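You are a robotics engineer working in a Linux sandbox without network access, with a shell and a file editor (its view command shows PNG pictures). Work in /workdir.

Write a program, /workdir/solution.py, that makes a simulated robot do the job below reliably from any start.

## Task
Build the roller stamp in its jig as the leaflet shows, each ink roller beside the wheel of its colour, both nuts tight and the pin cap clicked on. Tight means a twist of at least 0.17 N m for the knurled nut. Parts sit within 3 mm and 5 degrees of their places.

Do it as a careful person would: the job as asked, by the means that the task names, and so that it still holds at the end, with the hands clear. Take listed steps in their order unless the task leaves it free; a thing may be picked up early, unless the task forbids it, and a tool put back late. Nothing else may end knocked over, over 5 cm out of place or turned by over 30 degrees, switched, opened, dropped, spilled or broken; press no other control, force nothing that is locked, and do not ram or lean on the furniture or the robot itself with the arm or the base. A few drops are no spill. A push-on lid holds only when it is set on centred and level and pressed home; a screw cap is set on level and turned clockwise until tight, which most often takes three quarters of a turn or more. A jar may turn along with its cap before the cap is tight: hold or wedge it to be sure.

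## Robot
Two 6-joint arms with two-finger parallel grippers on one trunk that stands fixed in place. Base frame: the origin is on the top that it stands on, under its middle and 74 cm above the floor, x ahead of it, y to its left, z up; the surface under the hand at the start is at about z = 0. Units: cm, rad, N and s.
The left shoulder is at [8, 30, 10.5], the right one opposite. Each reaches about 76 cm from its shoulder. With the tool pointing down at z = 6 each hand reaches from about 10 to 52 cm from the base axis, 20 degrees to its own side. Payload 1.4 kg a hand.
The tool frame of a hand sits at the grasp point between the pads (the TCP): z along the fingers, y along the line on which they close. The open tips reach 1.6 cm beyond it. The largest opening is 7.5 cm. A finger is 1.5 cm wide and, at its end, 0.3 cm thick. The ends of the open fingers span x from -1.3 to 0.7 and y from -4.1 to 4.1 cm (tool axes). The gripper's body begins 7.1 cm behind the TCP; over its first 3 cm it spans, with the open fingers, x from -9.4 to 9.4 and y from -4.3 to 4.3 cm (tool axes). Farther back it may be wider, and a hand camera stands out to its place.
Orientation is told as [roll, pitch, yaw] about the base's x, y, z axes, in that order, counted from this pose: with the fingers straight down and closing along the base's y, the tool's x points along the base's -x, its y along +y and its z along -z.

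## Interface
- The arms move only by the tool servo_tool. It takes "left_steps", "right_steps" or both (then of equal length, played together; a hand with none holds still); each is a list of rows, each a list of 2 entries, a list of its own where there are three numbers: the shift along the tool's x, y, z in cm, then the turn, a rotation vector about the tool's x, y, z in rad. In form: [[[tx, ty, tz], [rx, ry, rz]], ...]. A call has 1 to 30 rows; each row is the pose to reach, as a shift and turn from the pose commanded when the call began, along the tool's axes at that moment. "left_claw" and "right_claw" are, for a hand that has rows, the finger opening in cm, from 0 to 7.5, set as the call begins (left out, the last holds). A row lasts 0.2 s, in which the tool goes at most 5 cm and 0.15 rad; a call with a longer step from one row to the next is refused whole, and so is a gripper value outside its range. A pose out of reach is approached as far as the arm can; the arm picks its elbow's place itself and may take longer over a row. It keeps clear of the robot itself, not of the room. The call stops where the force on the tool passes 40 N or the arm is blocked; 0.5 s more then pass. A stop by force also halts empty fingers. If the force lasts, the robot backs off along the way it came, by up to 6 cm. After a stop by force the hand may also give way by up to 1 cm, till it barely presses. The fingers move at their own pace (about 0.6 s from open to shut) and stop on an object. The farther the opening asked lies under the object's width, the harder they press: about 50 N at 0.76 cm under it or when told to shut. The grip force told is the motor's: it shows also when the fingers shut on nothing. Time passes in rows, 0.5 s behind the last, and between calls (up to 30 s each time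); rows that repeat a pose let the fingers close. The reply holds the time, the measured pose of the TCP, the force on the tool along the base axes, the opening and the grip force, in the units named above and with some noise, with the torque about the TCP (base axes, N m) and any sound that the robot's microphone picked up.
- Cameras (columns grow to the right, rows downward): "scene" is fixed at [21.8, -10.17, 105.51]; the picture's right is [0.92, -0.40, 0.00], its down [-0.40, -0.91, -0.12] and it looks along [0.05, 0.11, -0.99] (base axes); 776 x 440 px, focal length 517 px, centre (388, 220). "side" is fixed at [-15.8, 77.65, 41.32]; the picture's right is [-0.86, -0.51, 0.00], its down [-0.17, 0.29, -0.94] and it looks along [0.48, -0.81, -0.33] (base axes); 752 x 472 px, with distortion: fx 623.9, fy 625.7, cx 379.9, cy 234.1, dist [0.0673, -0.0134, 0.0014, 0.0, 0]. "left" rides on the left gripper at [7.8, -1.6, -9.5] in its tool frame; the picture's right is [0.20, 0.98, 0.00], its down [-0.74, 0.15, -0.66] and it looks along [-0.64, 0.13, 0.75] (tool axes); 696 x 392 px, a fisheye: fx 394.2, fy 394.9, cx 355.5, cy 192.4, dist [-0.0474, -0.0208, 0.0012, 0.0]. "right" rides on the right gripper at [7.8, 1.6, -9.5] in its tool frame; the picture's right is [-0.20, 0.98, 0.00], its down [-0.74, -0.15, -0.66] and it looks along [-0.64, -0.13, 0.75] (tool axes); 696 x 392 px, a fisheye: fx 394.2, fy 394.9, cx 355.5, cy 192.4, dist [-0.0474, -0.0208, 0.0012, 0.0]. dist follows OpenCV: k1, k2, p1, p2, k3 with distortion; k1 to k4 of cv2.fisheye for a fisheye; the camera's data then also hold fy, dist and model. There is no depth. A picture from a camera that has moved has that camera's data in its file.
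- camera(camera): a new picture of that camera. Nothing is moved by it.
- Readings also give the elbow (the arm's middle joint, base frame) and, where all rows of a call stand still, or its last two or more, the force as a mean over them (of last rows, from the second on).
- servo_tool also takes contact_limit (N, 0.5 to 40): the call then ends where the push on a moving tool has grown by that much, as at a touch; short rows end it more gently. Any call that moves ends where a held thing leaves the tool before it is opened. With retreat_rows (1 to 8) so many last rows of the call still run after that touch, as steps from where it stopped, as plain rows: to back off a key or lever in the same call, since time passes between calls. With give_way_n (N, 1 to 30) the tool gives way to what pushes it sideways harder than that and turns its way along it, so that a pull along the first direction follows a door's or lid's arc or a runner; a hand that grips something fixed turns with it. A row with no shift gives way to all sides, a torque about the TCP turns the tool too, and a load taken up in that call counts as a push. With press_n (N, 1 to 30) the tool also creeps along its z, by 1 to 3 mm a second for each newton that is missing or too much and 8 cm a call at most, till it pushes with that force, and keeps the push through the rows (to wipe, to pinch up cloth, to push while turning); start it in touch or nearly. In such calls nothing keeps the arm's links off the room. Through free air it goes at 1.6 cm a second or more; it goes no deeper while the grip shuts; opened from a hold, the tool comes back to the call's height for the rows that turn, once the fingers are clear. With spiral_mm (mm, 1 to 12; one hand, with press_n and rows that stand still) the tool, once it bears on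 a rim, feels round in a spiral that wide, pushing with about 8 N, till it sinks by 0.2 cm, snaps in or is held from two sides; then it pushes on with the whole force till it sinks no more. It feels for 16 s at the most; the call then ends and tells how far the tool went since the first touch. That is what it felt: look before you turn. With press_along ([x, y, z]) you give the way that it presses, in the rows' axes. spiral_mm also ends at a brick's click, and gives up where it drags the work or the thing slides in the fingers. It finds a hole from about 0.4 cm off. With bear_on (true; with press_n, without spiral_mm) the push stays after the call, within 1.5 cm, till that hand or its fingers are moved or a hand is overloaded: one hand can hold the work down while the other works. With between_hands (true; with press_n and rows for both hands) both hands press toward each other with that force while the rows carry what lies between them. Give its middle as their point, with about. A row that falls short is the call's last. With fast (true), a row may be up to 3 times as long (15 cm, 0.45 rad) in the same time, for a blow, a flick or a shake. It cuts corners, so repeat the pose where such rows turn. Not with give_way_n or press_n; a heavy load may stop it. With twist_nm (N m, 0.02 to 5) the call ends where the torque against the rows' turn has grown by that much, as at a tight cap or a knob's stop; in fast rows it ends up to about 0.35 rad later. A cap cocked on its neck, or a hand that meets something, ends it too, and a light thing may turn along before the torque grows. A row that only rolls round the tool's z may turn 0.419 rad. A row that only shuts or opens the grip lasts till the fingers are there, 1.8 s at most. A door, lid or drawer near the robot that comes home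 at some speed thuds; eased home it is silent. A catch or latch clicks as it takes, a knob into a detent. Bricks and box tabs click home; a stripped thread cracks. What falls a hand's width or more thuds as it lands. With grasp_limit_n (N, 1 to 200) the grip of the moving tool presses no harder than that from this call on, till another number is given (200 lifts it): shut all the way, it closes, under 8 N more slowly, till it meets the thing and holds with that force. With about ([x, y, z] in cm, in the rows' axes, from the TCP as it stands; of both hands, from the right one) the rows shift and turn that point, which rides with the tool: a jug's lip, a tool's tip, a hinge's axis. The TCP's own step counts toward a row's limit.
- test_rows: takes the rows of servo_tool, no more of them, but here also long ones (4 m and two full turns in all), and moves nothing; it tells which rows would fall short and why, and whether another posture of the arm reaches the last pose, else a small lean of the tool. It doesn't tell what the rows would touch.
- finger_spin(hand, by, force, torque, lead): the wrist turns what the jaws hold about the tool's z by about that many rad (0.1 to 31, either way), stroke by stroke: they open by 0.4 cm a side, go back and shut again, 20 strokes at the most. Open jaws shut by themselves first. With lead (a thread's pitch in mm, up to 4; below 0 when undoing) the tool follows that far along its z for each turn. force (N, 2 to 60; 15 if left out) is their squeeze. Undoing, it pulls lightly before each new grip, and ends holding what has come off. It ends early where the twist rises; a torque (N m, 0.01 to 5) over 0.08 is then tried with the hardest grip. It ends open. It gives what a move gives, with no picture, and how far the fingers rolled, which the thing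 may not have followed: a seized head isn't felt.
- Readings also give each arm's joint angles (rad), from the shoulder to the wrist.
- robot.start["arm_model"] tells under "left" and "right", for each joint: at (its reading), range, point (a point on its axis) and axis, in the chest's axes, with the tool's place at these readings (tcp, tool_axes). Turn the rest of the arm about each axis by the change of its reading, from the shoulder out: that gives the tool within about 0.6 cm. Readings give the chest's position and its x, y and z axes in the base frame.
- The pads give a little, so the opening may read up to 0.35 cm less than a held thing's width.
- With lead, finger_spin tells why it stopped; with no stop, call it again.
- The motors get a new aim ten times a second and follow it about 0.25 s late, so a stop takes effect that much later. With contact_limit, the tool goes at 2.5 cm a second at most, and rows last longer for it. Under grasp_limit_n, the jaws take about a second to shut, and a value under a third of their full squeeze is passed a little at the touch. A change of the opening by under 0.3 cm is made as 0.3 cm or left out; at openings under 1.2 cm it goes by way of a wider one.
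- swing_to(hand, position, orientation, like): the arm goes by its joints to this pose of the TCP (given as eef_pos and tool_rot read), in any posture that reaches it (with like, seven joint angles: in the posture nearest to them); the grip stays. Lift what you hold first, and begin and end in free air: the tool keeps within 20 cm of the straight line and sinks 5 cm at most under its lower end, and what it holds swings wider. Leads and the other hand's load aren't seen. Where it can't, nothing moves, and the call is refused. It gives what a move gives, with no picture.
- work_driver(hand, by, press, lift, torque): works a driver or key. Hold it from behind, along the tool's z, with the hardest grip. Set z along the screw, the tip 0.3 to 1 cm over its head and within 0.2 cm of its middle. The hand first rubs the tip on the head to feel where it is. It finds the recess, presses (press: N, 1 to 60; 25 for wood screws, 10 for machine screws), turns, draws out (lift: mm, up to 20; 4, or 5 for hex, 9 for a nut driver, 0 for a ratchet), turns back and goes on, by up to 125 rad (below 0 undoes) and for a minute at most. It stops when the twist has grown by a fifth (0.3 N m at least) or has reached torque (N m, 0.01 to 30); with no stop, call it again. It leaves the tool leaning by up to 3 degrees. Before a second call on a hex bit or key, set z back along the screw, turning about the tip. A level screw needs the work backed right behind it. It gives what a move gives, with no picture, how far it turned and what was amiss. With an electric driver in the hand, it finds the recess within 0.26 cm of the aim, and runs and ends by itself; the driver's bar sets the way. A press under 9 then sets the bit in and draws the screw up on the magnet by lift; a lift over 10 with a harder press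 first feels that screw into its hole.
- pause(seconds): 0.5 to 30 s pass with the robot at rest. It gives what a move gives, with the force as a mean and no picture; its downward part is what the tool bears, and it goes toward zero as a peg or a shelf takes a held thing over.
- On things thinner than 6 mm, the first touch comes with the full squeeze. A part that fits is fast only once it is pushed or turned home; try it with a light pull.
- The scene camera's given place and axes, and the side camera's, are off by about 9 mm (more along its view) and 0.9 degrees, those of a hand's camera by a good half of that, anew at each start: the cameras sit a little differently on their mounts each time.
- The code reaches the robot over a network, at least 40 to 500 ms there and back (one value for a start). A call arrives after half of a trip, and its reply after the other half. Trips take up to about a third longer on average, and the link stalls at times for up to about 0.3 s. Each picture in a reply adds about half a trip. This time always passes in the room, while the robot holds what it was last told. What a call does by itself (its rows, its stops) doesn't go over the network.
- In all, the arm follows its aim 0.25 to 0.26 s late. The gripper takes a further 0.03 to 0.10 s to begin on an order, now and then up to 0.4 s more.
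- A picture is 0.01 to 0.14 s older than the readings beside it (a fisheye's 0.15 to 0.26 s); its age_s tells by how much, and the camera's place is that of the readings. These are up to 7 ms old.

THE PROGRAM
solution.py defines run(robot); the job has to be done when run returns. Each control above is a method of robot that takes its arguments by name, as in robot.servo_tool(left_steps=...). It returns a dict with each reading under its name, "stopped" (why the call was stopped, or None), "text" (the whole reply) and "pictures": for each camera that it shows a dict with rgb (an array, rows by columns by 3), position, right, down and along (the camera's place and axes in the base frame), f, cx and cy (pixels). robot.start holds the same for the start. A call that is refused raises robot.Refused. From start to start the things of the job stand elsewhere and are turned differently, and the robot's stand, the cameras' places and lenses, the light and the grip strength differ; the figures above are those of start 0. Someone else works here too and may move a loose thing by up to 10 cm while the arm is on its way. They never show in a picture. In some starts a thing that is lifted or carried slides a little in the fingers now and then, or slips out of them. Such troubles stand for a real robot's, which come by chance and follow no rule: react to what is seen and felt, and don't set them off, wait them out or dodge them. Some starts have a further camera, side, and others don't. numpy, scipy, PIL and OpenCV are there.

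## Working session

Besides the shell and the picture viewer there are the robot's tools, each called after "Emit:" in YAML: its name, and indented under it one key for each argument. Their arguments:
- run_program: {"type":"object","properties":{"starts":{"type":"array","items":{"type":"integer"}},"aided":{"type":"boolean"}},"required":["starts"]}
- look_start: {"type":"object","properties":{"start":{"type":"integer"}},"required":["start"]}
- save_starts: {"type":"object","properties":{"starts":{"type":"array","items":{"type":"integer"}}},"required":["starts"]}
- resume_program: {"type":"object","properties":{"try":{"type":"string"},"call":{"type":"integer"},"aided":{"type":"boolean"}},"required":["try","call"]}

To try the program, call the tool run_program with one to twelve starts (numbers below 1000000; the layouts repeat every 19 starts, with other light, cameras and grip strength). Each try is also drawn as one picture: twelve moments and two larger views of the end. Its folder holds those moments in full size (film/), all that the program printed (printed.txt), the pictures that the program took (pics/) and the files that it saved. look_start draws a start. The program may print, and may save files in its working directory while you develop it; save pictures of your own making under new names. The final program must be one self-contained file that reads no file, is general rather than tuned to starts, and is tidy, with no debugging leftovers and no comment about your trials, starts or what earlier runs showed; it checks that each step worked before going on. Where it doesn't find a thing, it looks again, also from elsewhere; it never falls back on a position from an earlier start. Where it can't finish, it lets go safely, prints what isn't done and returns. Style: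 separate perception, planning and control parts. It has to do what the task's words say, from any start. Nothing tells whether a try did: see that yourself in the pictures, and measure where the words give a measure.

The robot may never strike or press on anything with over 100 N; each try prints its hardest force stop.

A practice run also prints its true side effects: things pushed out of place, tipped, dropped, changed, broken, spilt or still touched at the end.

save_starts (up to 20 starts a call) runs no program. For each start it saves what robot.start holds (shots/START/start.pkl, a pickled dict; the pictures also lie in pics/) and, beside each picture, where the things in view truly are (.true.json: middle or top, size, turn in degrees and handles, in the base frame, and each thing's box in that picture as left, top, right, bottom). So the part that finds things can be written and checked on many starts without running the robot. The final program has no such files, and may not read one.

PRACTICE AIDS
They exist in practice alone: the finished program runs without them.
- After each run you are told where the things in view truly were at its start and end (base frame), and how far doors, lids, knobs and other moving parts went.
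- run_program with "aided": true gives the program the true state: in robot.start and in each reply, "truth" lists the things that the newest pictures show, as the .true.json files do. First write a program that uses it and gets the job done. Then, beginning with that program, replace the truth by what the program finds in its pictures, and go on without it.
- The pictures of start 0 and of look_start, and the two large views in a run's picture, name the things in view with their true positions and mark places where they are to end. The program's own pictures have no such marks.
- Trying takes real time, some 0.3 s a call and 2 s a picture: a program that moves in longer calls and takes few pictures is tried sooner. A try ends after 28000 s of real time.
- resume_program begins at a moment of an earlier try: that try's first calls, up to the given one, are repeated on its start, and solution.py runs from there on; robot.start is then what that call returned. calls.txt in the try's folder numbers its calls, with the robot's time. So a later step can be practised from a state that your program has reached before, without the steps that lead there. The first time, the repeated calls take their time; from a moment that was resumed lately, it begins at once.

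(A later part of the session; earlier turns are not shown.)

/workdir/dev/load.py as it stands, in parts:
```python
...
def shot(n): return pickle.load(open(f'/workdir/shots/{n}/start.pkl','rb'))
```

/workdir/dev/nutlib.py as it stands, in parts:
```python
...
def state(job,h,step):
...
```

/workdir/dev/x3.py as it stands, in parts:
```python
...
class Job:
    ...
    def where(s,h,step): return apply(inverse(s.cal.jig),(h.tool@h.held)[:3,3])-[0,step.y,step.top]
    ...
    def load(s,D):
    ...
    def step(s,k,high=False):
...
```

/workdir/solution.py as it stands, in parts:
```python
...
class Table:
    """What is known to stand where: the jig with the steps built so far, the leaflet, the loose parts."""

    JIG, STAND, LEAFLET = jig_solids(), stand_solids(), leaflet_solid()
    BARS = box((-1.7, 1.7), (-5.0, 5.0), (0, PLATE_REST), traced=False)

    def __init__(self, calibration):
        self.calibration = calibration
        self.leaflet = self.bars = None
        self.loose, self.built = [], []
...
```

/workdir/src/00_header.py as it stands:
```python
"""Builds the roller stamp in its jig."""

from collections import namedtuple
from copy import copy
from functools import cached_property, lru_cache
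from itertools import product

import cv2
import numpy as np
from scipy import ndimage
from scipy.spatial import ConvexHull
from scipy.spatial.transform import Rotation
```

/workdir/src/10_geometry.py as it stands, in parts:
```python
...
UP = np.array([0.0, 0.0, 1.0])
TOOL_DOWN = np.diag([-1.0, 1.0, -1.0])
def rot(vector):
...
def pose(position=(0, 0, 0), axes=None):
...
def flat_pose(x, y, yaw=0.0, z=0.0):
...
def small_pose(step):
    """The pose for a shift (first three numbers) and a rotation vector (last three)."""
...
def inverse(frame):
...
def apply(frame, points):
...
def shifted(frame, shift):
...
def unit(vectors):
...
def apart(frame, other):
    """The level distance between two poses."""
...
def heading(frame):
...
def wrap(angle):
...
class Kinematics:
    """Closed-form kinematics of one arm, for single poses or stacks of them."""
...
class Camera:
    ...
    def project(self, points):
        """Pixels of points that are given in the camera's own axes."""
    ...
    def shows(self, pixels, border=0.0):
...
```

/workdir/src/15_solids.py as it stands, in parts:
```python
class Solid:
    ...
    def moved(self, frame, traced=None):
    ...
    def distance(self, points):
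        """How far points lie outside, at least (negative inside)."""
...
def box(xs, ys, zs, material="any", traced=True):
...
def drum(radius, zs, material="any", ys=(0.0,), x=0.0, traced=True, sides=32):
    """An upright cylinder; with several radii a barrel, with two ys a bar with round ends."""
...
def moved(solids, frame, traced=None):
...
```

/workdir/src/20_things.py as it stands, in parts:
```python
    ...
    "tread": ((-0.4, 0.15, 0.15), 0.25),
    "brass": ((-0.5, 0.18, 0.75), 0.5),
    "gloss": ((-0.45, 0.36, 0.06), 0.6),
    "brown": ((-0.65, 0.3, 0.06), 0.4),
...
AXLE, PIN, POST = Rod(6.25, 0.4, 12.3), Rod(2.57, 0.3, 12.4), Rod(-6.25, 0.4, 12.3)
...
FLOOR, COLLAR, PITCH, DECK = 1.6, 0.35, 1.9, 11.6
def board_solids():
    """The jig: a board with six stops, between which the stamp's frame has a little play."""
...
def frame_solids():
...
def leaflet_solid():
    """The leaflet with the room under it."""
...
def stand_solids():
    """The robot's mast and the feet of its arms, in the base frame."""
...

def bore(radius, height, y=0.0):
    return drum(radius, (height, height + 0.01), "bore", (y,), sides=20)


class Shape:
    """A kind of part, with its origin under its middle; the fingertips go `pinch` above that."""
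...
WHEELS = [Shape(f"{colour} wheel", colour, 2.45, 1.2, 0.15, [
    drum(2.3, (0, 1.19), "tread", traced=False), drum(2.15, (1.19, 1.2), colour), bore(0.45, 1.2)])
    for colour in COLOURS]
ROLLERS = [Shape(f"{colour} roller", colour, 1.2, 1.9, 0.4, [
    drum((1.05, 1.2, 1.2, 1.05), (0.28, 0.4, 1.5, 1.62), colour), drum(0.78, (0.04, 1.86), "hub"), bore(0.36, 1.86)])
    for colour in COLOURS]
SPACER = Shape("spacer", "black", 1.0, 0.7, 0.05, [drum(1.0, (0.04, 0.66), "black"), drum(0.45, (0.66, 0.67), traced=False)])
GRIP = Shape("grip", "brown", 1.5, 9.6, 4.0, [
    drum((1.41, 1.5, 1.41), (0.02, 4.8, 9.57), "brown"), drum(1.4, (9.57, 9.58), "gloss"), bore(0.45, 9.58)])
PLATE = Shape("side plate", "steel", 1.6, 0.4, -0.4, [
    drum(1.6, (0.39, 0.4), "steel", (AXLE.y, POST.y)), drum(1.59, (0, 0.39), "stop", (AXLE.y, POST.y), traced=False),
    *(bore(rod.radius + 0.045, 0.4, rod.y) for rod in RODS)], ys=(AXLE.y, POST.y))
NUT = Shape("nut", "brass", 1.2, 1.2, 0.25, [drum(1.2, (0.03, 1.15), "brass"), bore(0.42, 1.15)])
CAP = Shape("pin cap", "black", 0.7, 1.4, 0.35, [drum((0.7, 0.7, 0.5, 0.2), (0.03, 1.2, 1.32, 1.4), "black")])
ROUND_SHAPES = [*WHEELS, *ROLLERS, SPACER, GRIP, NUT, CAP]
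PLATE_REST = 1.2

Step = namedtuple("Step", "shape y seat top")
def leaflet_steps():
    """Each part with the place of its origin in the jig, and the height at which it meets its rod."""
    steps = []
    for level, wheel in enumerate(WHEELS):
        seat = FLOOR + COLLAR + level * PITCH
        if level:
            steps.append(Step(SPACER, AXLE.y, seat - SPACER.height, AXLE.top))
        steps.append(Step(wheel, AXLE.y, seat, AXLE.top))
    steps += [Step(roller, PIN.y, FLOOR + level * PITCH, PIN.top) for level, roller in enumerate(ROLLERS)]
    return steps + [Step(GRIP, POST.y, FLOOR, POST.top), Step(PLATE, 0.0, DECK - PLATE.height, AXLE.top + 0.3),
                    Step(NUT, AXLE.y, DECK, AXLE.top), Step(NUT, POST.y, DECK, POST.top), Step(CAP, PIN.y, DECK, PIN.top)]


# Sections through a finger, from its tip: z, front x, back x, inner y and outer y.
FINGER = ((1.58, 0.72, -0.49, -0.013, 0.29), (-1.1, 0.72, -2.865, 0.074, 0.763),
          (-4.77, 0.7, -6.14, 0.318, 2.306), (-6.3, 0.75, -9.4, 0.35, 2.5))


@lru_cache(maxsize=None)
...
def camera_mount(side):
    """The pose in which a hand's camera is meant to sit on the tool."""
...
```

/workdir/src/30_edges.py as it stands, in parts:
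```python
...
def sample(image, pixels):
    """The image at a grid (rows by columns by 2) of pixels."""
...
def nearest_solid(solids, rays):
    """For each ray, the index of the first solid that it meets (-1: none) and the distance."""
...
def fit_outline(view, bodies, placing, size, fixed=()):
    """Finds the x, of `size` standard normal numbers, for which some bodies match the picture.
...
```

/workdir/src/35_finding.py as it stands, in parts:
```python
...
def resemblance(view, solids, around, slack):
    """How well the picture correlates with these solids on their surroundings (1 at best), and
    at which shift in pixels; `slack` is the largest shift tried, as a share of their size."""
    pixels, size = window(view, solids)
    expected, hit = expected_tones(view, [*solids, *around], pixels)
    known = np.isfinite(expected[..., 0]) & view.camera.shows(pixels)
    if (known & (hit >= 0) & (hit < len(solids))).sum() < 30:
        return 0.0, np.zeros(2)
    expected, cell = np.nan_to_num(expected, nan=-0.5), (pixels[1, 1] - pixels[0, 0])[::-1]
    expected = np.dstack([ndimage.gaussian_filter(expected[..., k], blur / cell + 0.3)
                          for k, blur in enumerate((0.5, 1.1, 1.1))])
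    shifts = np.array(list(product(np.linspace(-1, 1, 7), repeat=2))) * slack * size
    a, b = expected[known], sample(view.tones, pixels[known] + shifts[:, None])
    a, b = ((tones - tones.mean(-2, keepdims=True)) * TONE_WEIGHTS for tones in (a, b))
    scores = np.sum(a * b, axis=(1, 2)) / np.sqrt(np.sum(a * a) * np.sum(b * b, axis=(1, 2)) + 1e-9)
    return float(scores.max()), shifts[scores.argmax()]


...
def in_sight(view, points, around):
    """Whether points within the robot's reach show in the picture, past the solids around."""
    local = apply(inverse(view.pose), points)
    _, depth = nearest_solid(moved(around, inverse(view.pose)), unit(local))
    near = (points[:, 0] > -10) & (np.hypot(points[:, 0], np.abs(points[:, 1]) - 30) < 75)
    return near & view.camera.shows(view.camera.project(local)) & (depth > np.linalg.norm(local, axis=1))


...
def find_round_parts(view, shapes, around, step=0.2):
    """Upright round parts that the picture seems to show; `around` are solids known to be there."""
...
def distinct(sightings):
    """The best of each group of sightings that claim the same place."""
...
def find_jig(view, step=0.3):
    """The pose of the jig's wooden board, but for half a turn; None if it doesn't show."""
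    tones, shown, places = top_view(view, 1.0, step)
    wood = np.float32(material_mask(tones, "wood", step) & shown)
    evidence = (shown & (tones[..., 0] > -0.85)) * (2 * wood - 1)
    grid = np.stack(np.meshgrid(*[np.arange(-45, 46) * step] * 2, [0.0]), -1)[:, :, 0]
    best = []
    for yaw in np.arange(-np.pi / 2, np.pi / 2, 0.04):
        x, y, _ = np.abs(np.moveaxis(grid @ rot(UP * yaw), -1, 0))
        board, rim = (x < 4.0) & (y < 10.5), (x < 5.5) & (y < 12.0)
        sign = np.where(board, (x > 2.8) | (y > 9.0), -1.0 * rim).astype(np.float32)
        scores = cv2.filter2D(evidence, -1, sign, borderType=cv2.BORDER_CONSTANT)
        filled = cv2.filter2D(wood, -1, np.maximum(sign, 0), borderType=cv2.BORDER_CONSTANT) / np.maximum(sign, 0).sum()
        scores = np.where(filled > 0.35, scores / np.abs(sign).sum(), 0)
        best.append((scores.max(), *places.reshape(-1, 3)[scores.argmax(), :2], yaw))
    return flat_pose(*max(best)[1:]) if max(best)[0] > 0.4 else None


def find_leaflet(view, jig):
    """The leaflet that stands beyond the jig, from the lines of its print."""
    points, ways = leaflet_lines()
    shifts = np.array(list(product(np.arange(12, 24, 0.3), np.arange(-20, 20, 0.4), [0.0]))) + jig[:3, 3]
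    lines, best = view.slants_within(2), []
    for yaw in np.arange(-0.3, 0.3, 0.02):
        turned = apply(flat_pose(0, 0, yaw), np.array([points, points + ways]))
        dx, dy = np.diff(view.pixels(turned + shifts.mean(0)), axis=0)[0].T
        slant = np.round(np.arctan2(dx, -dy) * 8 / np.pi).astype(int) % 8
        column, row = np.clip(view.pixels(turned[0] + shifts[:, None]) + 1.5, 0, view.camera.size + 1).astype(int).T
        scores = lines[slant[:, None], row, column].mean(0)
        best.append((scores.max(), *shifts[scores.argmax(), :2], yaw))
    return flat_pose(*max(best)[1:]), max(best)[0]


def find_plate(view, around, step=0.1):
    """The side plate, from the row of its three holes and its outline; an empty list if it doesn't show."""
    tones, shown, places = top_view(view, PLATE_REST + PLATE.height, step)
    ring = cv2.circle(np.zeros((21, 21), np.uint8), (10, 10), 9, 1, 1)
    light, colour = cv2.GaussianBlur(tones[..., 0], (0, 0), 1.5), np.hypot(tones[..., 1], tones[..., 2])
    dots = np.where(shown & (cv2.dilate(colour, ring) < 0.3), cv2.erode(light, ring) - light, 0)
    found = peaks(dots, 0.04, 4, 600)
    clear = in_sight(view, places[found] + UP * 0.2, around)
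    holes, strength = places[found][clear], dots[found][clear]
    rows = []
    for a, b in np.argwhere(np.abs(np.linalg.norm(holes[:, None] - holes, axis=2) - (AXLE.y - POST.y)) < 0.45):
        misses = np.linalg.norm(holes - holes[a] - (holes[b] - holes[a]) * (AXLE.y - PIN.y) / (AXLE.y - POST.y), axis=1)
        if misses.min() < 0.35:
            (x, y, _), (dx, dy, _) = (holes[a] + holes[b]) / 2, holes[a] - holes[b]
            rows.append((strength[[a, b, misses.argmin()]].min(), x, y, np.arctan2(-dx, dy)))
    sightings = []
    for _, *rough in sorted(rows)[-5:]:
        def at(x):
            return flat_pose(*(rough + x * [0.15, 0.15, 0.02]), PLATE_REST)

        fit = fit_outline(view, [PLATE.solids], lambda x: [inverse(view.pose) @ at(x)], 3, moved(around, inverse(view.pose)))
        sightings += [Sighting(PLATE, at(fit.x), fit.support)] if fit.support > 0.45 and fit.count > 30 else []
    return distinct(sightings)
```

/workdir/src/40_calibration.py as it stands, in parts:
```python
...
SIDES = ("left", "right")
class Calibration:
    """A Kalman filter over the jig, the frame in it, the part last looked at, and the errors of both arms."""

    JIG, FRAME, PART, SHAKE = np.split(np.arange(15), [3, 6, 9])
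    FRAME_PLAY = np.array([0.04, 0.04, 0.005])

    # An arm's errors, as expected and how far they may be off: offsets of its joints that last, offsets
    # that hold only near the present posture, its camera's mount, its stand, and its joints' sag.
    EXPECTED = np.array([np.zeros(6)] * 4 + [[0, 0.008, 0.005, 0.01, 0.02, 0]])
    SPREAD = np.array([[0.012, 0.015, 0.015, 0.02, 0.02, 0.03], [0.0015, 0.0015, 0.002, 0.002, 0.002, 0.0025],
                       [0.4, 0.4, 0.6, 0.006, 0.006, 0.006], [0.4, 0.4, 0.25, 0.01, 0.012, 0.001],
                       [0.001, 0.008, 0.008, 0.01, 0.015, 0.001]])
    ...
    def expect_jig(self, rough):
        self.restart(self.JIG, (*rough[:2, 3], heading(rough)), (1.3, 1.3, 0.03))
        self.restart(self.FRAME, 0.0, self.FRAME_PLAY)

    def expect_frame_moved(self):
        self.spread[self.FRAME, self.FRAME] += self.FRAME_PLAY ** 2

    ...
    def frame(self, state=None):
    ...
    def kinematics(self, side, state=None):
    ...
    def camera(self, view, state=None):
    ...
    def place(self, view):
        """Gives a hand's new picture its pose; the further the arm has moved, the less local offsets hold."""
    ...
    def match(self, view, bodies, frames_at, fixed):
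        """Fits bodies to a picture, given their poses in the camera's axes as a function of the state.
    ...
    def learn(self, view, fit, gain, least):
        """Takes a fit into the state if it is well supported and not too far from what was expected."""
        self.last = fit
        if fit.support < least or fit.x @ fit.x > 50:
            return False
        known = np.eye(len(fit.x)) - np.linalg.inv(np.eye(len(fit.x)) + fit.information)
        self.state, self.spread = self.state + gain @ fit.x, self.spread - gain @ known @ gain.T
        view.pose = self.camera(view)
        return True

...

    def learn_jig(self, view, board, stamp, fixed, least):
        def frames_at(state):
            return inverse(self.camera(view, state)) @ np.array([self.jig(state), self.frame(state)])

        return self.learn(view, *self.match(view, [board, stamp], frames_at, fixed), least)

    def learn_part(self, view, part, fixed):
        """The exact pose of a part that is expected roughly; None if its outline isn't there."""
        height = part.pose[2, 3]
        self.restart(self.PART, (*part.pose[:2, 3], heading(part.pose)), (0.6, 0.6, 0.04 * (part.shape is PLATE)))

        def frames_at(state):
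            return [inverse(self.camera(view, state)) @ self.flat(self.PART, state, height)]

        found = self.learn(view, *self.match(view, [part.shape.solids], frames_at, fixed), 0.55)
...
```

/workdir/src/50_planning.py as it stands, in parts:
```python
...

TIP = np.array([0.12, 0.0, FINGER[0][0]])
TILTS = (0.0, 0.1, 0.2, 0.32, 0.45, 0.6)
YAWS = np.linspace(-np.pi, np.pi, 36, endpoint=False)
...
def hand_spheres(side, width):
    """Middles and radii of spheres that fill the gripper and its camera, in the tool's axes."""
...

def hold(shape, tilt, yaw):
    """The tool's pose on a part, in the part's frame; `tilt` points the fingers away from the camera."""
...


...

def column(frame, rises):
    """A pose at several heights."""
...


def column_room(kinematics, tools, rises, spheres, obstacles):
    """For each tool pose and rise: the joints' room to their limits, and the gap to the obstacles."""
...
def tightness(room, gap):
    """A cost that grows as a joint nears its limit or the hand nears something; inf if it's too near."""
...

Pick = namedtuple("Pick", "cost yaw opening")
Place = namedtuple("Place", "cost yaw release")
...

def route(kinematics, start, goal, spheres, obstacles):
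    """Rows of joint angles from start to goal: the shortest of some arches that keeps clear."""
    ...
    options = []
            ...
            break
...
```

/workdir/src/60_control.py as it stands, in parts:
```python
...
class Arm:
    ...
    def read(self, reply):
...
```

View /tmp/a.png

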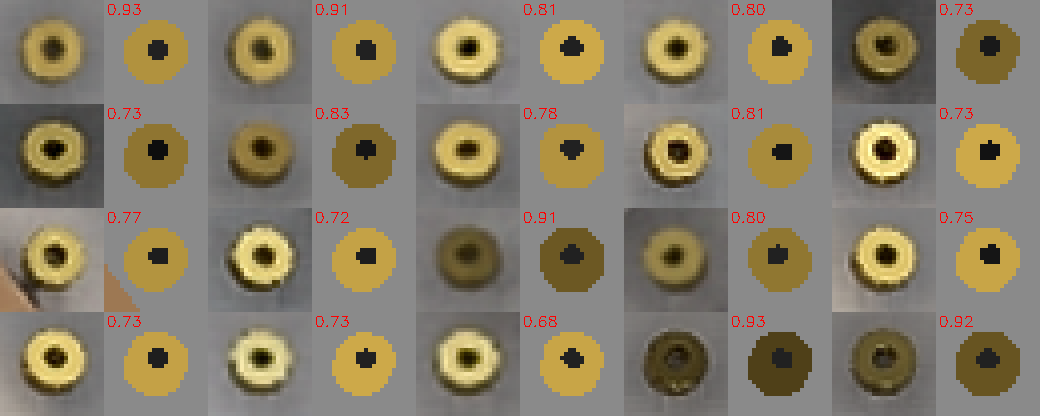

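```bash
cd /workdir && python - <<'E'
p='src/20_things.py'; s=open(p).read()
s=s.replace('''    "brass": ((-0.5, 0.18, 0.75), 0.5),
''','''    "brass": ((-0.4, 0.15, 0.6), 0.6),
    "thread": ((-1.3, 0.2, 0.75), 0.3),
''')
s=s.replace('''def bore(radius, height, y=0.0):
    return drum(radius, (height, height + 0.01), "bore", (y,), sides=20)''','''def bore(radius, height, y=0.0, material="bore"):
    return drum(radius, (height, height + 0.01), material, (y,), sides=20)''')
s=s.replace('''NUT = Shape("nut", "brass", 1.2, 1.2, 0.25, [drum(1.2, (0.03, 1.15), "brass"), bore(0.42, 1.15)])''','''NUT = Shape("nut", "brass", 1.2, 1.2, 0.25, [
    drum(1.2, (0.03, 1.14), "brass"), drum(1.2, (1.14, 1.15), "brass"), bore(0.42, 1.15, material="thread")])''')
open(p,'w').write(s)
p='src/35_finding.py'; s=open(p).read()
s=s.replace("return float(scores.max()), shifts[scores.argmax()]","return float(scores.max() * known.mean() ** 0.3), shifts[scores.argmax()]")
open(p,'w').write(s)
E
python dev/test_find.py $(seq 0 18) 010_start0 010_start1 010_start2 010_start15
```

```text
0 0.95 L16.2,-0.0,0.00:0.39 P 0.0:1.00 | purple 0.77 0.2 ['blue wheel'] nut(42,-5)96 pin(18,-27)96 nut(46,-9)95 pin(67,-61)71 pin(67,-47)70
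1 0.91 L17.4,-2.8,0.02:0.41 P 0.0:1.00 | grip 0.72 0.7  pin(24,-21)95 nut(47,-13)92 nut(46,-4)91 pin(68,-61)65 pin(68,-58)65
2 0.86 L16.2,-0.0,0.00:0.42 P 0.1:1.00 | purple 0.69 0.6 ['spacer', 'blue wheel'] pin(17,-23)94 nut(47,-15)84 nut(47,-5)83 pin(43,29)66 pin(42,12)64
3 0.91 L15.3,-0.0,0.06:0.36 P 0.0:1.00 | blue r 0.83 0.2  pin(34,-30)95 nut(43,-18)93 nut(44,-6)92 spa(42,2)68 pin(42,12)67 spa(42,11)66
4 0.91 L16.2,-0.0,0.02:0.42 P 0.0:1.00 | blue w 0.78 0.2  nut(41,-9)93 nut(45,-15)92 pin(11,-16)88 red(30,-39)62
5 0.89 L15.9,0.8,0.00:0.41 P 0.0:1.00 | grip 0.66 0.5 ['blue wheel', 'spacer'] pin(13,-24)91 nut(42,-18)89 nut(43,-4)82 pin(42,10)78 pin(42,4)74
6 0.86 L16.8,0.8,-0.02:0.40 P 0.0:1.00 | blue w 0.74 0.3  pin(28,-22)93 nut(40,-5)86 nut(48,-8)83 pin(70,-46)69
7 0.92 L17.1,-2.0,0.02:0.42 P 0.0:1.00 | purple 0.83 0.2 ['blue wheel'] pin(11,-14)95 nut(45,-5)92 nut(48,-13)92 red(20,-4)67
8 0.95 L16.2,-0.4,-0.06:0.42 P 0.1:0.98 | blue r 0.76 0.2 ['grip'] nut(39,-11)96 nut(41,-16)96 pin(4,-11)96 gre(56,26)66
9 0.96 L16.2,-0.0,0.00:0.40 P 0.1:1.00 | purple 0.8 0.2  nut(43,-5)96 nut(45,-16)95 pin(27,-26)95 red(43,-27)65
10 0.96 L16.2,-0.0,0.00:0.43 P 0.0:1.00 | yellow 0.79 0.2 ['blue wheel', 'purple wheel'] nut(42,0)92 nut(46,-5)90 pin(27,-24)90 red(41,-12)69 red(30,-34)66
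11 0.95 L16.8,-1.6,-0.02:0.35 P 0.0:0.95 71.4:0.55 | blue r 0.82 0.2 ['yellow wheel', 'spacer', 'purple wheel'] nut(47,5)96 pin(24,-16)94 nut(48,-0)92 pin(69,-58)77 red(31,-20)71 pin(69,-48)69 pin(66,-52)65
12 0.88 L17.1,-0.0,-0.02:0.44 P 0.0:1.00 | grip 0.78 0.3 ['blue wheel', 'purple wheel'] nut(42,-5)93 nut(47,-6)92 pin(15,-24)86 red(30,-39)74
13 0.51 L14.7,-1.6,-0.02:0.32 P | green  0.81 0.2 ['spacer', 'green wheel'] nut(45,4)94 nut(45,14)94 pin(8,3)93 red(62,58)73 red(30,-19)71 gre(61,51)66 pin(10,70)64 red(15,11)63
14 0.94 L17.1,-1.2,-0.02:0.39 P 0.0:1.00 | purple 0.79 0.2 ['blue wheel', 'grip'] nut(42,-22)96 pin(21,-17)95 nut(49,-2)86 gre(61,26)63
15 0.95 L16.5,-2.0,0.00:0.41 P 0.1:1.00 | grip 0.77 0.1  pin(23,-17)95 nut(44,-14)90 nut(45,-7)89 pin(71,-45)64
16 0.93 L16.2,-0.0,0.00:0.42 P 0.1:1.00 | purple 0.8 0.3 ['purple wheel', 'grip'] pin(22,-13)96 nut(44,-15)94 nut(41,-5)92 pin(10,46)63
17 0.95 L16.2,-4.8,0.06:0.40 P 0.0:1.00 | blue w 0.8 0.2  nut(40,-11)93 nut(40,-22)93 pin(15,-14)88 gre(56,26)66 pin(64,-54)63
18 0.95 L17.1,0.4,0.00:0.38 P 0.1:1.00 90.6:0.66 | green  0.79 0.3 ['spacer', 'purple wheel'] pin(24,-0)94 nut(47,5)85 nut(48,23)81 pin(68,-57)75 pin(69,-14)72 red(44,-55)71 pin(68,-27)71 red(30,-9)64 red(62,68)62
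0 0.96 L16.2,-0.0,0.00:0.39 P 0.0:1.00 | purple 0.77 0.2  pin(18,-27)96 nut(42,-5)96 nut(46,-9)94 pin(67,-61)70 pin(67,-47)70 red(30,-39)68 gre(61,31)63
1 0.91 L17.4,-2.8,0.02:0.41 P 0.0:1.00 | grip 0.73 0.7  pin(24,-21)95 nut(47,-13)91 nut(46,-4)91 red(30,-39)71 red(62,38)70 pin(68,-48)65 pin(68,-61)65 pin(-5,22)65 pin(68,-58)65 gre(61,31)63
2 0.84 L16.2,-0.0,0.00:0.42 P 0.0:1.00 63.9:0.46 | grip 0.8 0.3  pin(17,-23)93 nut(47,-15)84 nut(47,-5)84 red(30,-39)68
15 0.95 L16.5,-2.0,0.00:0.41 P 0.1:1.00 | blue r 0.84 0.2  pin(23,-17)95 nut(44,-14)90 nut(45,-7)89 pin(71,-45)65
1.0980443954467773 2.0570461750030518 0.210679292678833 1.4873027801513672
```

```bash
cd /workdir && python - <<'E'
p='src/20_things.py'; s=open(p).read()
s=s.replace('''Step(NUT, POST.y, DECK, POST.top), Step(CAP, PIN.y, DECK, PIN.top)]

''','''Step(NUT, POST.y, DECK, POST.top), Step(CAP, PIN.y, DECK, PIN.top)]


STEPS = leaflet_steps()
''')
s=s.replace('''ROUND_SHAPES = [*WHEELS, *ROLLERS, SPACER, GRIP, NUT, CAP]
''','')
open(p,'w').write(s)

p='src/35_finding.py'; s=open(p).read()
s=s.replace('''    """Whether points within the robot's reach show in the picture, past the solids around."""
    local = apply(inverse(view.pose), points)
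    _, depth = nearest_solid(moved(around, inverse(view.pose)), unit(local))
    near = (points[:, 0] > -10) & (np.hypot(points[:, 0], np.abs(points[:, 1]) - 30) < 75)
    return near & view.camera.shows(view.camera.project(local)) & (depth > np.linalg.norm(local, axis=1))
''','''    """Whether points within the robot's reach show in the picture, from above and past the solids around."""
    local = apply(inverse(view.pose), points)
    _, depth = nearest_solid(moved(around, inverse(view.pose)), unit(local))
    near = (np.hypot(points[:, 0] - 6, np.abs(points[:, 1]) - 30) < 62) & (unit(points - view.pose[:3, 3])[:, 2] < -0.42)
    return near & view.camera.shows(view.camera.project(local)) & (depth > np.linalg.norm(local, axis=1))
''')
s=s.replace("return flat_pose(*max(best)[1:]), max(best)[0]","return flat_pose(*max(best)[1:])")
s=s.replace("fit.support > 0.45 and","fit.support > 0.6 and")
s+='''

def find_bare_spots(view, places, radius):
    """Whether the picture shows nothing but table top within a radius of each place."""
    grid = np.array(list(product(np.linspace(-radius, radius, 21), np.linspace(-radius, radius, 21), [0.0])))
    pixels = view.pixels(places[:, None] + grid)
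    tones = sample(view.tones, pixels)
    even = np.abs(tones - np.median(tones, axis=1, keepdims=True)).max((1, 2)) < 0.3
    return even & view.camera.shows(pixels).all(1) & (np.abs(np.median(tones, axis=1)).max(1) < 0.6)


def fit_camera(view, solids):
    """The pose of a fixed camera, from solids whose places are known; as told if they don't show."""
    spread = np.array([1.0, 1.0, 1.5, 0.016, 0.016, 0.016])
    fit = fit_outline(view, [solids], lambda x: [inverse(view.camera.told @ small_pose(x * spread))], 6)
    return view.camera.told @ small_pose(fit.x * spread * (fit.support > 0.6))


def fit_load(view, shape, held, mount, fixed):
    """The pose of a part in the tool's axes, where it was last known at `held`; None if it isn't there."""
    pinch = pose((0, 0, TIP[2] - 0.5))
    for spread, least in (([0.15, 0.04, 0.12, 0.008, 0.03, 0.008], 0.6), ([0.5, 0.04, 0.5, 0.015, 0.15, 0.015], 0.55)):
        def at(x):
            return pinch @ small_pose(x * spread) @ inverse(pinch) @ held

        fit = fit_outline(view, [shape.solids], lambda x: [inverse(mount) @ at(x)], 6, fixed)
        if fit.support > least:
            return at(fit.x)
    return None
'''
open(p,'w').write(s)

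p='src/20_things.py'; s=open(p).read()
s=s.replace('''(-6.3, 0.75, -9.4, 0.35, 2.5))
''','''(-6.3, 0.75, -9.4, 0.35, 2.5))
TIP = np.array([0.12, 0.0, FINGER[0][0]])
''')
open(p,'w').write(s)

p='src/40_calibration.py'; s=open(p).read()
s=s.replace("        self.last = fit\n","")
a=s.index("    def learn_jig"); b=s.index("    def learn_part")
s=s[:a]+'''    def match_jig(self, view, stamp, fixed):
        def frames_at(state):
            return inverse(self.camera(view, state)) @ np.array([self.jig(state), self.frame(state)])

        return self.match(view, [BOARD, stamp], frames_at, fixed)

    def learn_jig(self, view, stamp, fixed):
        return self.learn(view, *self.match_jig(view, stamp, fixed), 0.6)

    def orient_jig(self, view, fixed):
        """Turns the jig's pose by half a turn if the picture shows the pin on the other side."""
        supports = []
        for _ in range(2):
            supports.append(self.match_jig(view, FRAME, fixed)[0].support)
            self.state[self.JIG[2]] += np.pi
        self.state[self.JIG[2]] = wrap(self.state[self.JIG[2]] + np.pi * (supports[1] > supports[0] + 0.05))

'''+s[b:]
s=s.replace("JIG, FRAME, PART, SHAKE =","JIG, PLAY, PART, SHAKE =").replace("self.FRAME,","self.PLAY,").replace("self.FRAME]","self.PLAY]")
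open(p,'w').write(s)
p='src/20_things.py'; s=open(p).read()
s=s.replace('''def bore(radius''','''BOARD, FRAME, LEAFLET, STAND = board_solids(), frame_solids(), leaflet_solid(), stand_solids()


def bore(radius''')
s=s.replace('''PLATE_REST = 1.2
''','''
# The side plate is laid out on two bars of this height.
PLATE_REST = 1.2
BARS = box((-1.9, 1.9), (-5.0, 5.0), (0, PLATE_REST), traced=False)
''')
open(p,'w').write(s)
E
cat > src/45_table.py <<'E'
class Table:
    """What is known to stand where: the jig with the steps built so far, the leaflet, the loose parts."""

    def __init__(self, calibration):
        self.calibration = calibration
        self.leaflet = self.bars = None
        self.loose, self.built, self.doubted = [], [], []

    def stamp(self):
        """The frame and what is built on it, in its own axes."""
        return FRAME + [solid for step in self.built for solid in moved(step.shape.solids, pose((0, step.y, step.seat)))]

    def fixtures(self):
        placed = ((LEAFLET, self.leaflet), (BARS, self.bars))
        return STAND + [solid.moved(frame) for solid, frame in placed if frame is not None]

    def hulls(self, without=()):
        return [part.shape.hull.moved(part.pose) for part in self.loose if all(part is not other for other in without)]

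    def structures(self):
        """All but the loose parts, as it looks."""
        return (moved(BOARD, self.calibration.jig(), False) + moved(self.stamp(), self.calibration.frame(), False)
                + self.fixtures())

    def obstacles(self, without=()):
        built = [step.shape.hull.moved(pose((0, step.y, step.seat))) for step in self.built]
        return moved(BOARD + FRAME + built, self.calibration.frame()) + self.fixtures() + self.hulls(without)

    def parts(self, shape):
        return [part for part in self.loose if part.shape is shape]

    def missing(self):
        """The shapes of which fewer are known to lie about than are still needed."""
        needed = [step.shape for step in STEPS[len(self.built):]]
        return [shape for shape in needed if sum(self.credit(part) > 0.7 for part in self.parts(shape)) < needed.count(shape)]

    def credit(self, part):
        """A sighting's score, less for each time that a closer look there came to nothing."""
        return part.score - 0.15 * sum(other.shape is part.shape and apart(other.pose, part.pose) < 2 for other in self.doubted)

    def replace(self, part, *others):
        self.loose = [other for other in self.loose if other is not part] + list(others)

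    def survey(self, view, robot_solids):
        """Takes in the loose parts that a picture shows and returns them; those that it lacks lose credit."""
        shapes = list(dict.fromkeys(step.shape for step in STEPS[len(self.built):]))
        seen = find_plate(view, self.structures() + robot_solids)[:1] if PLATE in shapes else []
        if seen and self.bars is None:
            self.bars = flat_pose(*seen[0].pose[:2, 3], heading(seen[0].pose))
        if seen and apart(seen[0].pose, self.bars) > 2.5:
            seen = [seen[0]._replace(pose=shifted(seen[0].pose, -UP * PLATE_REST))]
        around = self.structures() + robot_solids
        plates = [solid for part in seen or self.parts(PLATE) for solid in moved(PLATE.solids, part.pose)]
        seen += find_round_parts(view, [shape for shape in shapes if shape is not PLATE], around + plates)
        tops = np.array([part.pose[:3, 3] + UP * part.shape.height for part in self.loose]).reshape(-1, 3)
        earlier = [part._replace(score=part.score * (0.6 if shown else 0.98))
                   for part, shown in zip(self.loose, in_sight(view, tops, around)) if part.shape in shapes]
        earlier = [part for part in earlier if all(apart(part.pose, new.pose) > new.shape.radius for new in seen
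                                                   if new.shape is part.shape)]
        self.loose = [part for part in distinct(seen + earlier) if part.score > 0.35]
        return [part for part in self.loose if any(part is new for new in seen)]
E
python - <<'E'
p='/workdir/src/50_planning.py'; s=open(p).read()
s=s.replace('TIP = np.array([0.12, 0.0, FINGER[0][0]])\n','')
a=s.index('def hold(shape'); b=s.index('def column(')
s=s[:a]+'''def hand_axes(tilt, yaw):
    """The tool's axes; `tilt` points the fingers away from the camera."""
    return rot(UP * yaw) @ rot([0, -tilt, 0]) @ TOOL_DOWN


def hold(shape, tilt, yaw):
    """The tool's pose on a part, in the part's frame."""
    axes = hand_axes(tilt, yaw)
    return pose(UP * (shape.pinch + 0.6 * np.sin(tilt)) - axes @ TIP, axes)


def grasp(part, tilt, yaw):
    """The tool's pose on a loose part, with the fingertips kept off the table."""
    return shifted(part.pose @ hold(part.shape, tilt, yaw), UP * max(0.0, 0.03 - part.pose[2, 3] - part.shape.pinch))


def headroom(shape):
    """How far above its grasp the hand is clear of a part."""
    return max(shape.height - shape.pinch, 1.6)


'''+s[b:]
a=s.index('Pick = namedtuple'); b=s.index('def route(')
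s=s[:a]+'''Pick = namedtuple("Pick", "cost side tilt yaw opening part")
Place = namedtuple("Place", "cost yaw release sweep")
COST = attrgetter("cost")


def plan_picks(kinematics, side, tilt, part, obstacles):
    """The ways to take a part off the table, or to set it down there."""
    shape = part.shape
    yaws = np.array([-np.pi / 2, np.pi / 2]) if shape is PLATE else YAWS
    tools = np.array([grasp(part, tilt, yaw) for yaw in yaws])
    rises = np.r_[0.0, 0.7, 1.5, np.linspace(2.5, headroom(shape) + 3.0, 3)]
    eyes = (tools @ camera_mount(side))[:, :3, 3] + UP * 2.0
    middle = part.pose[:3, 3] + UP * shape.height
    _, depth = nearest_solid(moved(obstacles, pose(-middle)), unit(eyes - middle))
    hidden = 4.0 * (depth < np.linalg.norm(eyes - middle, axis=1))
    picks = []
    for margin, extra in ((0.8, 0.0), (0.35, 2.0)):
        opening = 2 * (shape.radius + margin)
        room, gaps = column_room(kinematics, tools, rises, hand_spheres(side, opening), obstacles)
        costs = tightness(room.min(1), gaps.min(1)) + hidden + extra
        picks += [Pick(cost, side, tilt, yaw, opening, part) for cost, yaw in zip(costs, yaws) if np.isfinite(cost)]
    return sorted(picks, key=COST)


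def plan_places(kinematics, side, tool, step, frame, obstacles):
    """The ways to lead a part down its rod with the tool at a pose in the part's frame. Each has the
    part's yaw, the height at which the hand has to let go, and how far it can turn a nut from there."""
    shape = step.shape
    yaws = np.zeros(1) if shape is PLATE else YAWS
    tools = np.array([frame @ flat_pose(0, step.y, yaw) @ tool for yaw in yaws])
    heights = np.r_[step.top + 1.5, np.linspace(step.top, step.seat, int((step.top - step.seat) / 0.7) + 2)]
    above = [solid for solid in obstacles if solid.corners[:, 2].max() > step.seat + shape.pinch + 0.05]
    width = 2 * shape.radius + (0.8 if shape is NUT else 0.3)
    room, gaps = column_room(kinematics, tools, heights, hand_spheres(side, width), above)
    room, gaps = np.minimum.accumulate(room, 1), np.minimum.accumulate(gaps, 1)
    costs = tightness(room, gaps) + 0.3 * (heights - step.seat) + np.maximum(heights - step.seat - 4.0, 0) * 3
    costs[:, heights > max(step.top - 1.3, step.seat + 0.01)] = np.inf
    releases, costs, sweeps = heights[costs.argmin(1)], costs.min(1), np.zeros(len(yaws))
    if shape is NUT:
        free = np.cumprod([np.roll(costs < 2.5, k) for k in range(len(yaws))], axis=0)
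        sweeps = (free.sum(0) - 1) * 2 * np.pi / len(yaws)
        costs = np.where(sweeps > 0.6, costs + 8 / np.maximum(sweeps, 0.1), np.inf)
    return sorted(Place(*values) for values in zip(costs, yaws, releases, sweeps) if np.isfinite(values[0]))


class Planner:
    """Chooses the hand, the part and the grasp for a step."""

    TILT_COST, DOUBT_COST, FAIR_COST = 4.0, 40.0, 20.0

    def __init__(self, table, step):
        self.table, self.step = table, step
        self.arms = {side: table.calibration.kinematics(side) for side in SIDES}
        self.place_cost = lru_cache(maxsize=None)(self.place_cost)

    def place_cost(self, side, tilt, yaw=0.0):
        obstacles = self.table.obstacles(self.table.parts(self.step.shape))
        places = plan_places(self.arms[side], side, hold(self.step.shape, tilt, yaw), self.step,
                             self.table.calibration.frame(), obstacles)
        return (places[0].cost if places else np.inf) + self.TILT_COST * tilt

    def picks(self, part, leaving):
        """The best way to take a part for each hand and tilt; for the plate also for each side of it."""
        obstacles, count = self.table.obstacles([leaving]), 4 if part.shape is PLATE else 1
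        return [pick for side, tilt in product(SIDES, TILTS)
                for pick in plan_picks(self.arms[side], side, tilt, part, obstacles)[:count]]

    def through(self, pick):
        """A pick with the cost of the placing that follows it."""
        return pick._replace(cost=pick.cost + self.place_cost(pick.side, pick.tilt, pick.yaw * (pick.part.shape is PLATE)))

    def relays(self, picks, spots):
        """For some spots on the table: a pick, and a way to set that part down there for a better grasp."""
        part = picks[0].part
        for spot in spots:
            ways = self.picks(part._replace(pose=flat_pose(*spot[:2], heading(self.table.calibration.jig()))), part)
            onward = min((self.through(way).cost for way in ways), default=np.inf)
            for pick, way in product(picks, ways):
                if (pick.side, pick.tilt) == (way.side, way.tilt) and (part.shape is not PLATE or pick.yaw == way.yaw):
                    yield pick._replace(cost=pick.cost + way.cost + self.TILT_COST * pick.tilt + onward + 10), way

    def choose(self, spots):
        """The best pick, and where to set the part down if it can't go to its rod with that grasp."""
        options = []
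        parts = sorted(self.table.parts(self.step.shape), key=self.table.credit, reverse=True)
        for part in parts:
            doubt = self.DOUBT_COST * (self.table.credit(parts[0]) - self.table.credit(part))
            if doubt < min((pick.cost for pick, _ in options), default=np.inf):
                picks = [pick._replace(cost=pick.cost + doubt) for pick in self.picks(part, part)]
                options += [(self.through(pick), None) for pick in picks]
                if picks and min(pick.cost for pick, _ in options) > self.FAIR_COST:
                    options += self.relays(picks, spots)
        options = [option for option in options if np.isfinite(option[0].cost)]
        return min(options, key=lambda option: option[0].cost, default=(None, None))

    def regrasp(self):
        """The best hand and tilt for a part that is on its rod."""
        return min(product(SIDES, TILTS), key=lambda way: self.place_cost(*way))


def plan_spots(table, view, shape, count=6):
    """Bare spots on the table before the jig, well apart from each other, where both hands may reach."""
    jig = table.calibration.jig()[:3, 3]
    places = np.array(list(product(np.arange(12, jig[0] + 6, 2.0), np.arange(-24, 24.1, 2.0), [0.0])))
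    size = np.abs(shape.hull.corners[:, :2]).max()
    gaps = np.min([solid.distance(places + UP * 0.3) for solid in table.obstacles()], axis=0) - size
    merits = np.minimum(gaps, 6.0) - 0.25 * np.linalg.norm(places - [24.0, jig[1] / 3, 0.0], axis=1)
    merits[(gaps < 1.0) | ~find_bare_spots(view, places, size + 0.5)] = -np.inf
    spots = []
    while len(spots) < count and np.isfinite(merits.max()):
        spots.append(places[merits.argmax()])
        merits[np.linalg.norm(places - spots[-1], axis=1) < 5.0] = -np.inf
    return spots


def first_clear(kinematics, side, tools, obstacles):
    """The first of some tool poses that the arm reaches with room to spare, as a list of one or none."""
    room, gaps = column_room(kinematics, tools, [0.0], hand_spheres(side, 7.5), obstacles)
    return [tool for tool, fits in zip(tools, (room[:, 0] > 0.08) & (gaps[:, 0] > 1.5)) if fits][:1]


def plan_jig_views(kinematics, side, jig, obstacles):
    """Tool poses from which the hand's camera sees the jig, from several sides."""
    dx, dy, _ = jig[:3, 3] - kinematics.base
    views = []
    for turn, lead in ((0.0, 0.65), (0.8, 0.58), (-0.8, 0.58), (0.0, 0.45)):
        yaw = np.arctan2(dy, dx) + turn
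        tools = [flat_pose(*jig[:2, 3], yaw) @ pose((-22 * np.tan(lead + tilt), 0, 27), hand_axes(tilt, 0))
                 @ pose(-camera_mount(side)[:3, 3]) for tilt in TILTS[1:-1]]
        views += first_clear(kinematics, side, tools, obstacles)
    return views


def plan_lookouts(kinematics, side, obstacles):
    """Tool poses from which the hand's camera sees the table round the arm."""
    views = []
    for swing, reach in ((-0.2, 14), (-0.2, 32), (0.4, 32), (0.4, 14), (1.0, 14), (1.0, 32)):
        tools = [flat_pose(*kinematics.base[:2], kinematics.hand * swing) @ pose((reach, 0, 19), hand_axes(tilt, 0))
                 for tilt in (-0.2, *TILTS)]
        views += first_clear(kinematics, side, tools, obstacles)
    return views


'''+s[b:]
open(p,'w').write(s)
p='/workdir/src/00_header.py'; s=open(p).read()
s=s.replace("from itertools import product\n","from itertools import product\nfrom operator import attrgetter\n")
open(p,'w').write(s)
E
grep -n "self.hand" src/10_geometry.py | head -3; python - <<'E'
exec(open('/workdir/dev/load.py').read())
s=shot(0)
for d in SIDES: print(d,Kinematics(s,d).hand,Kinematics(s,d).base)
E
```

```text
90:        self.hand = np.sign(axes[0, 2])
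106:        swing = self.hand * q[..., 0]
111:        angles = np.stack([pitch[..., 3], -self.hand * q[..., 4], -self.hand * q[..., 5]], -1)
left -1.0 [ 6. 30.  0.]
right 1.0 [  6. -30.   0.]
```

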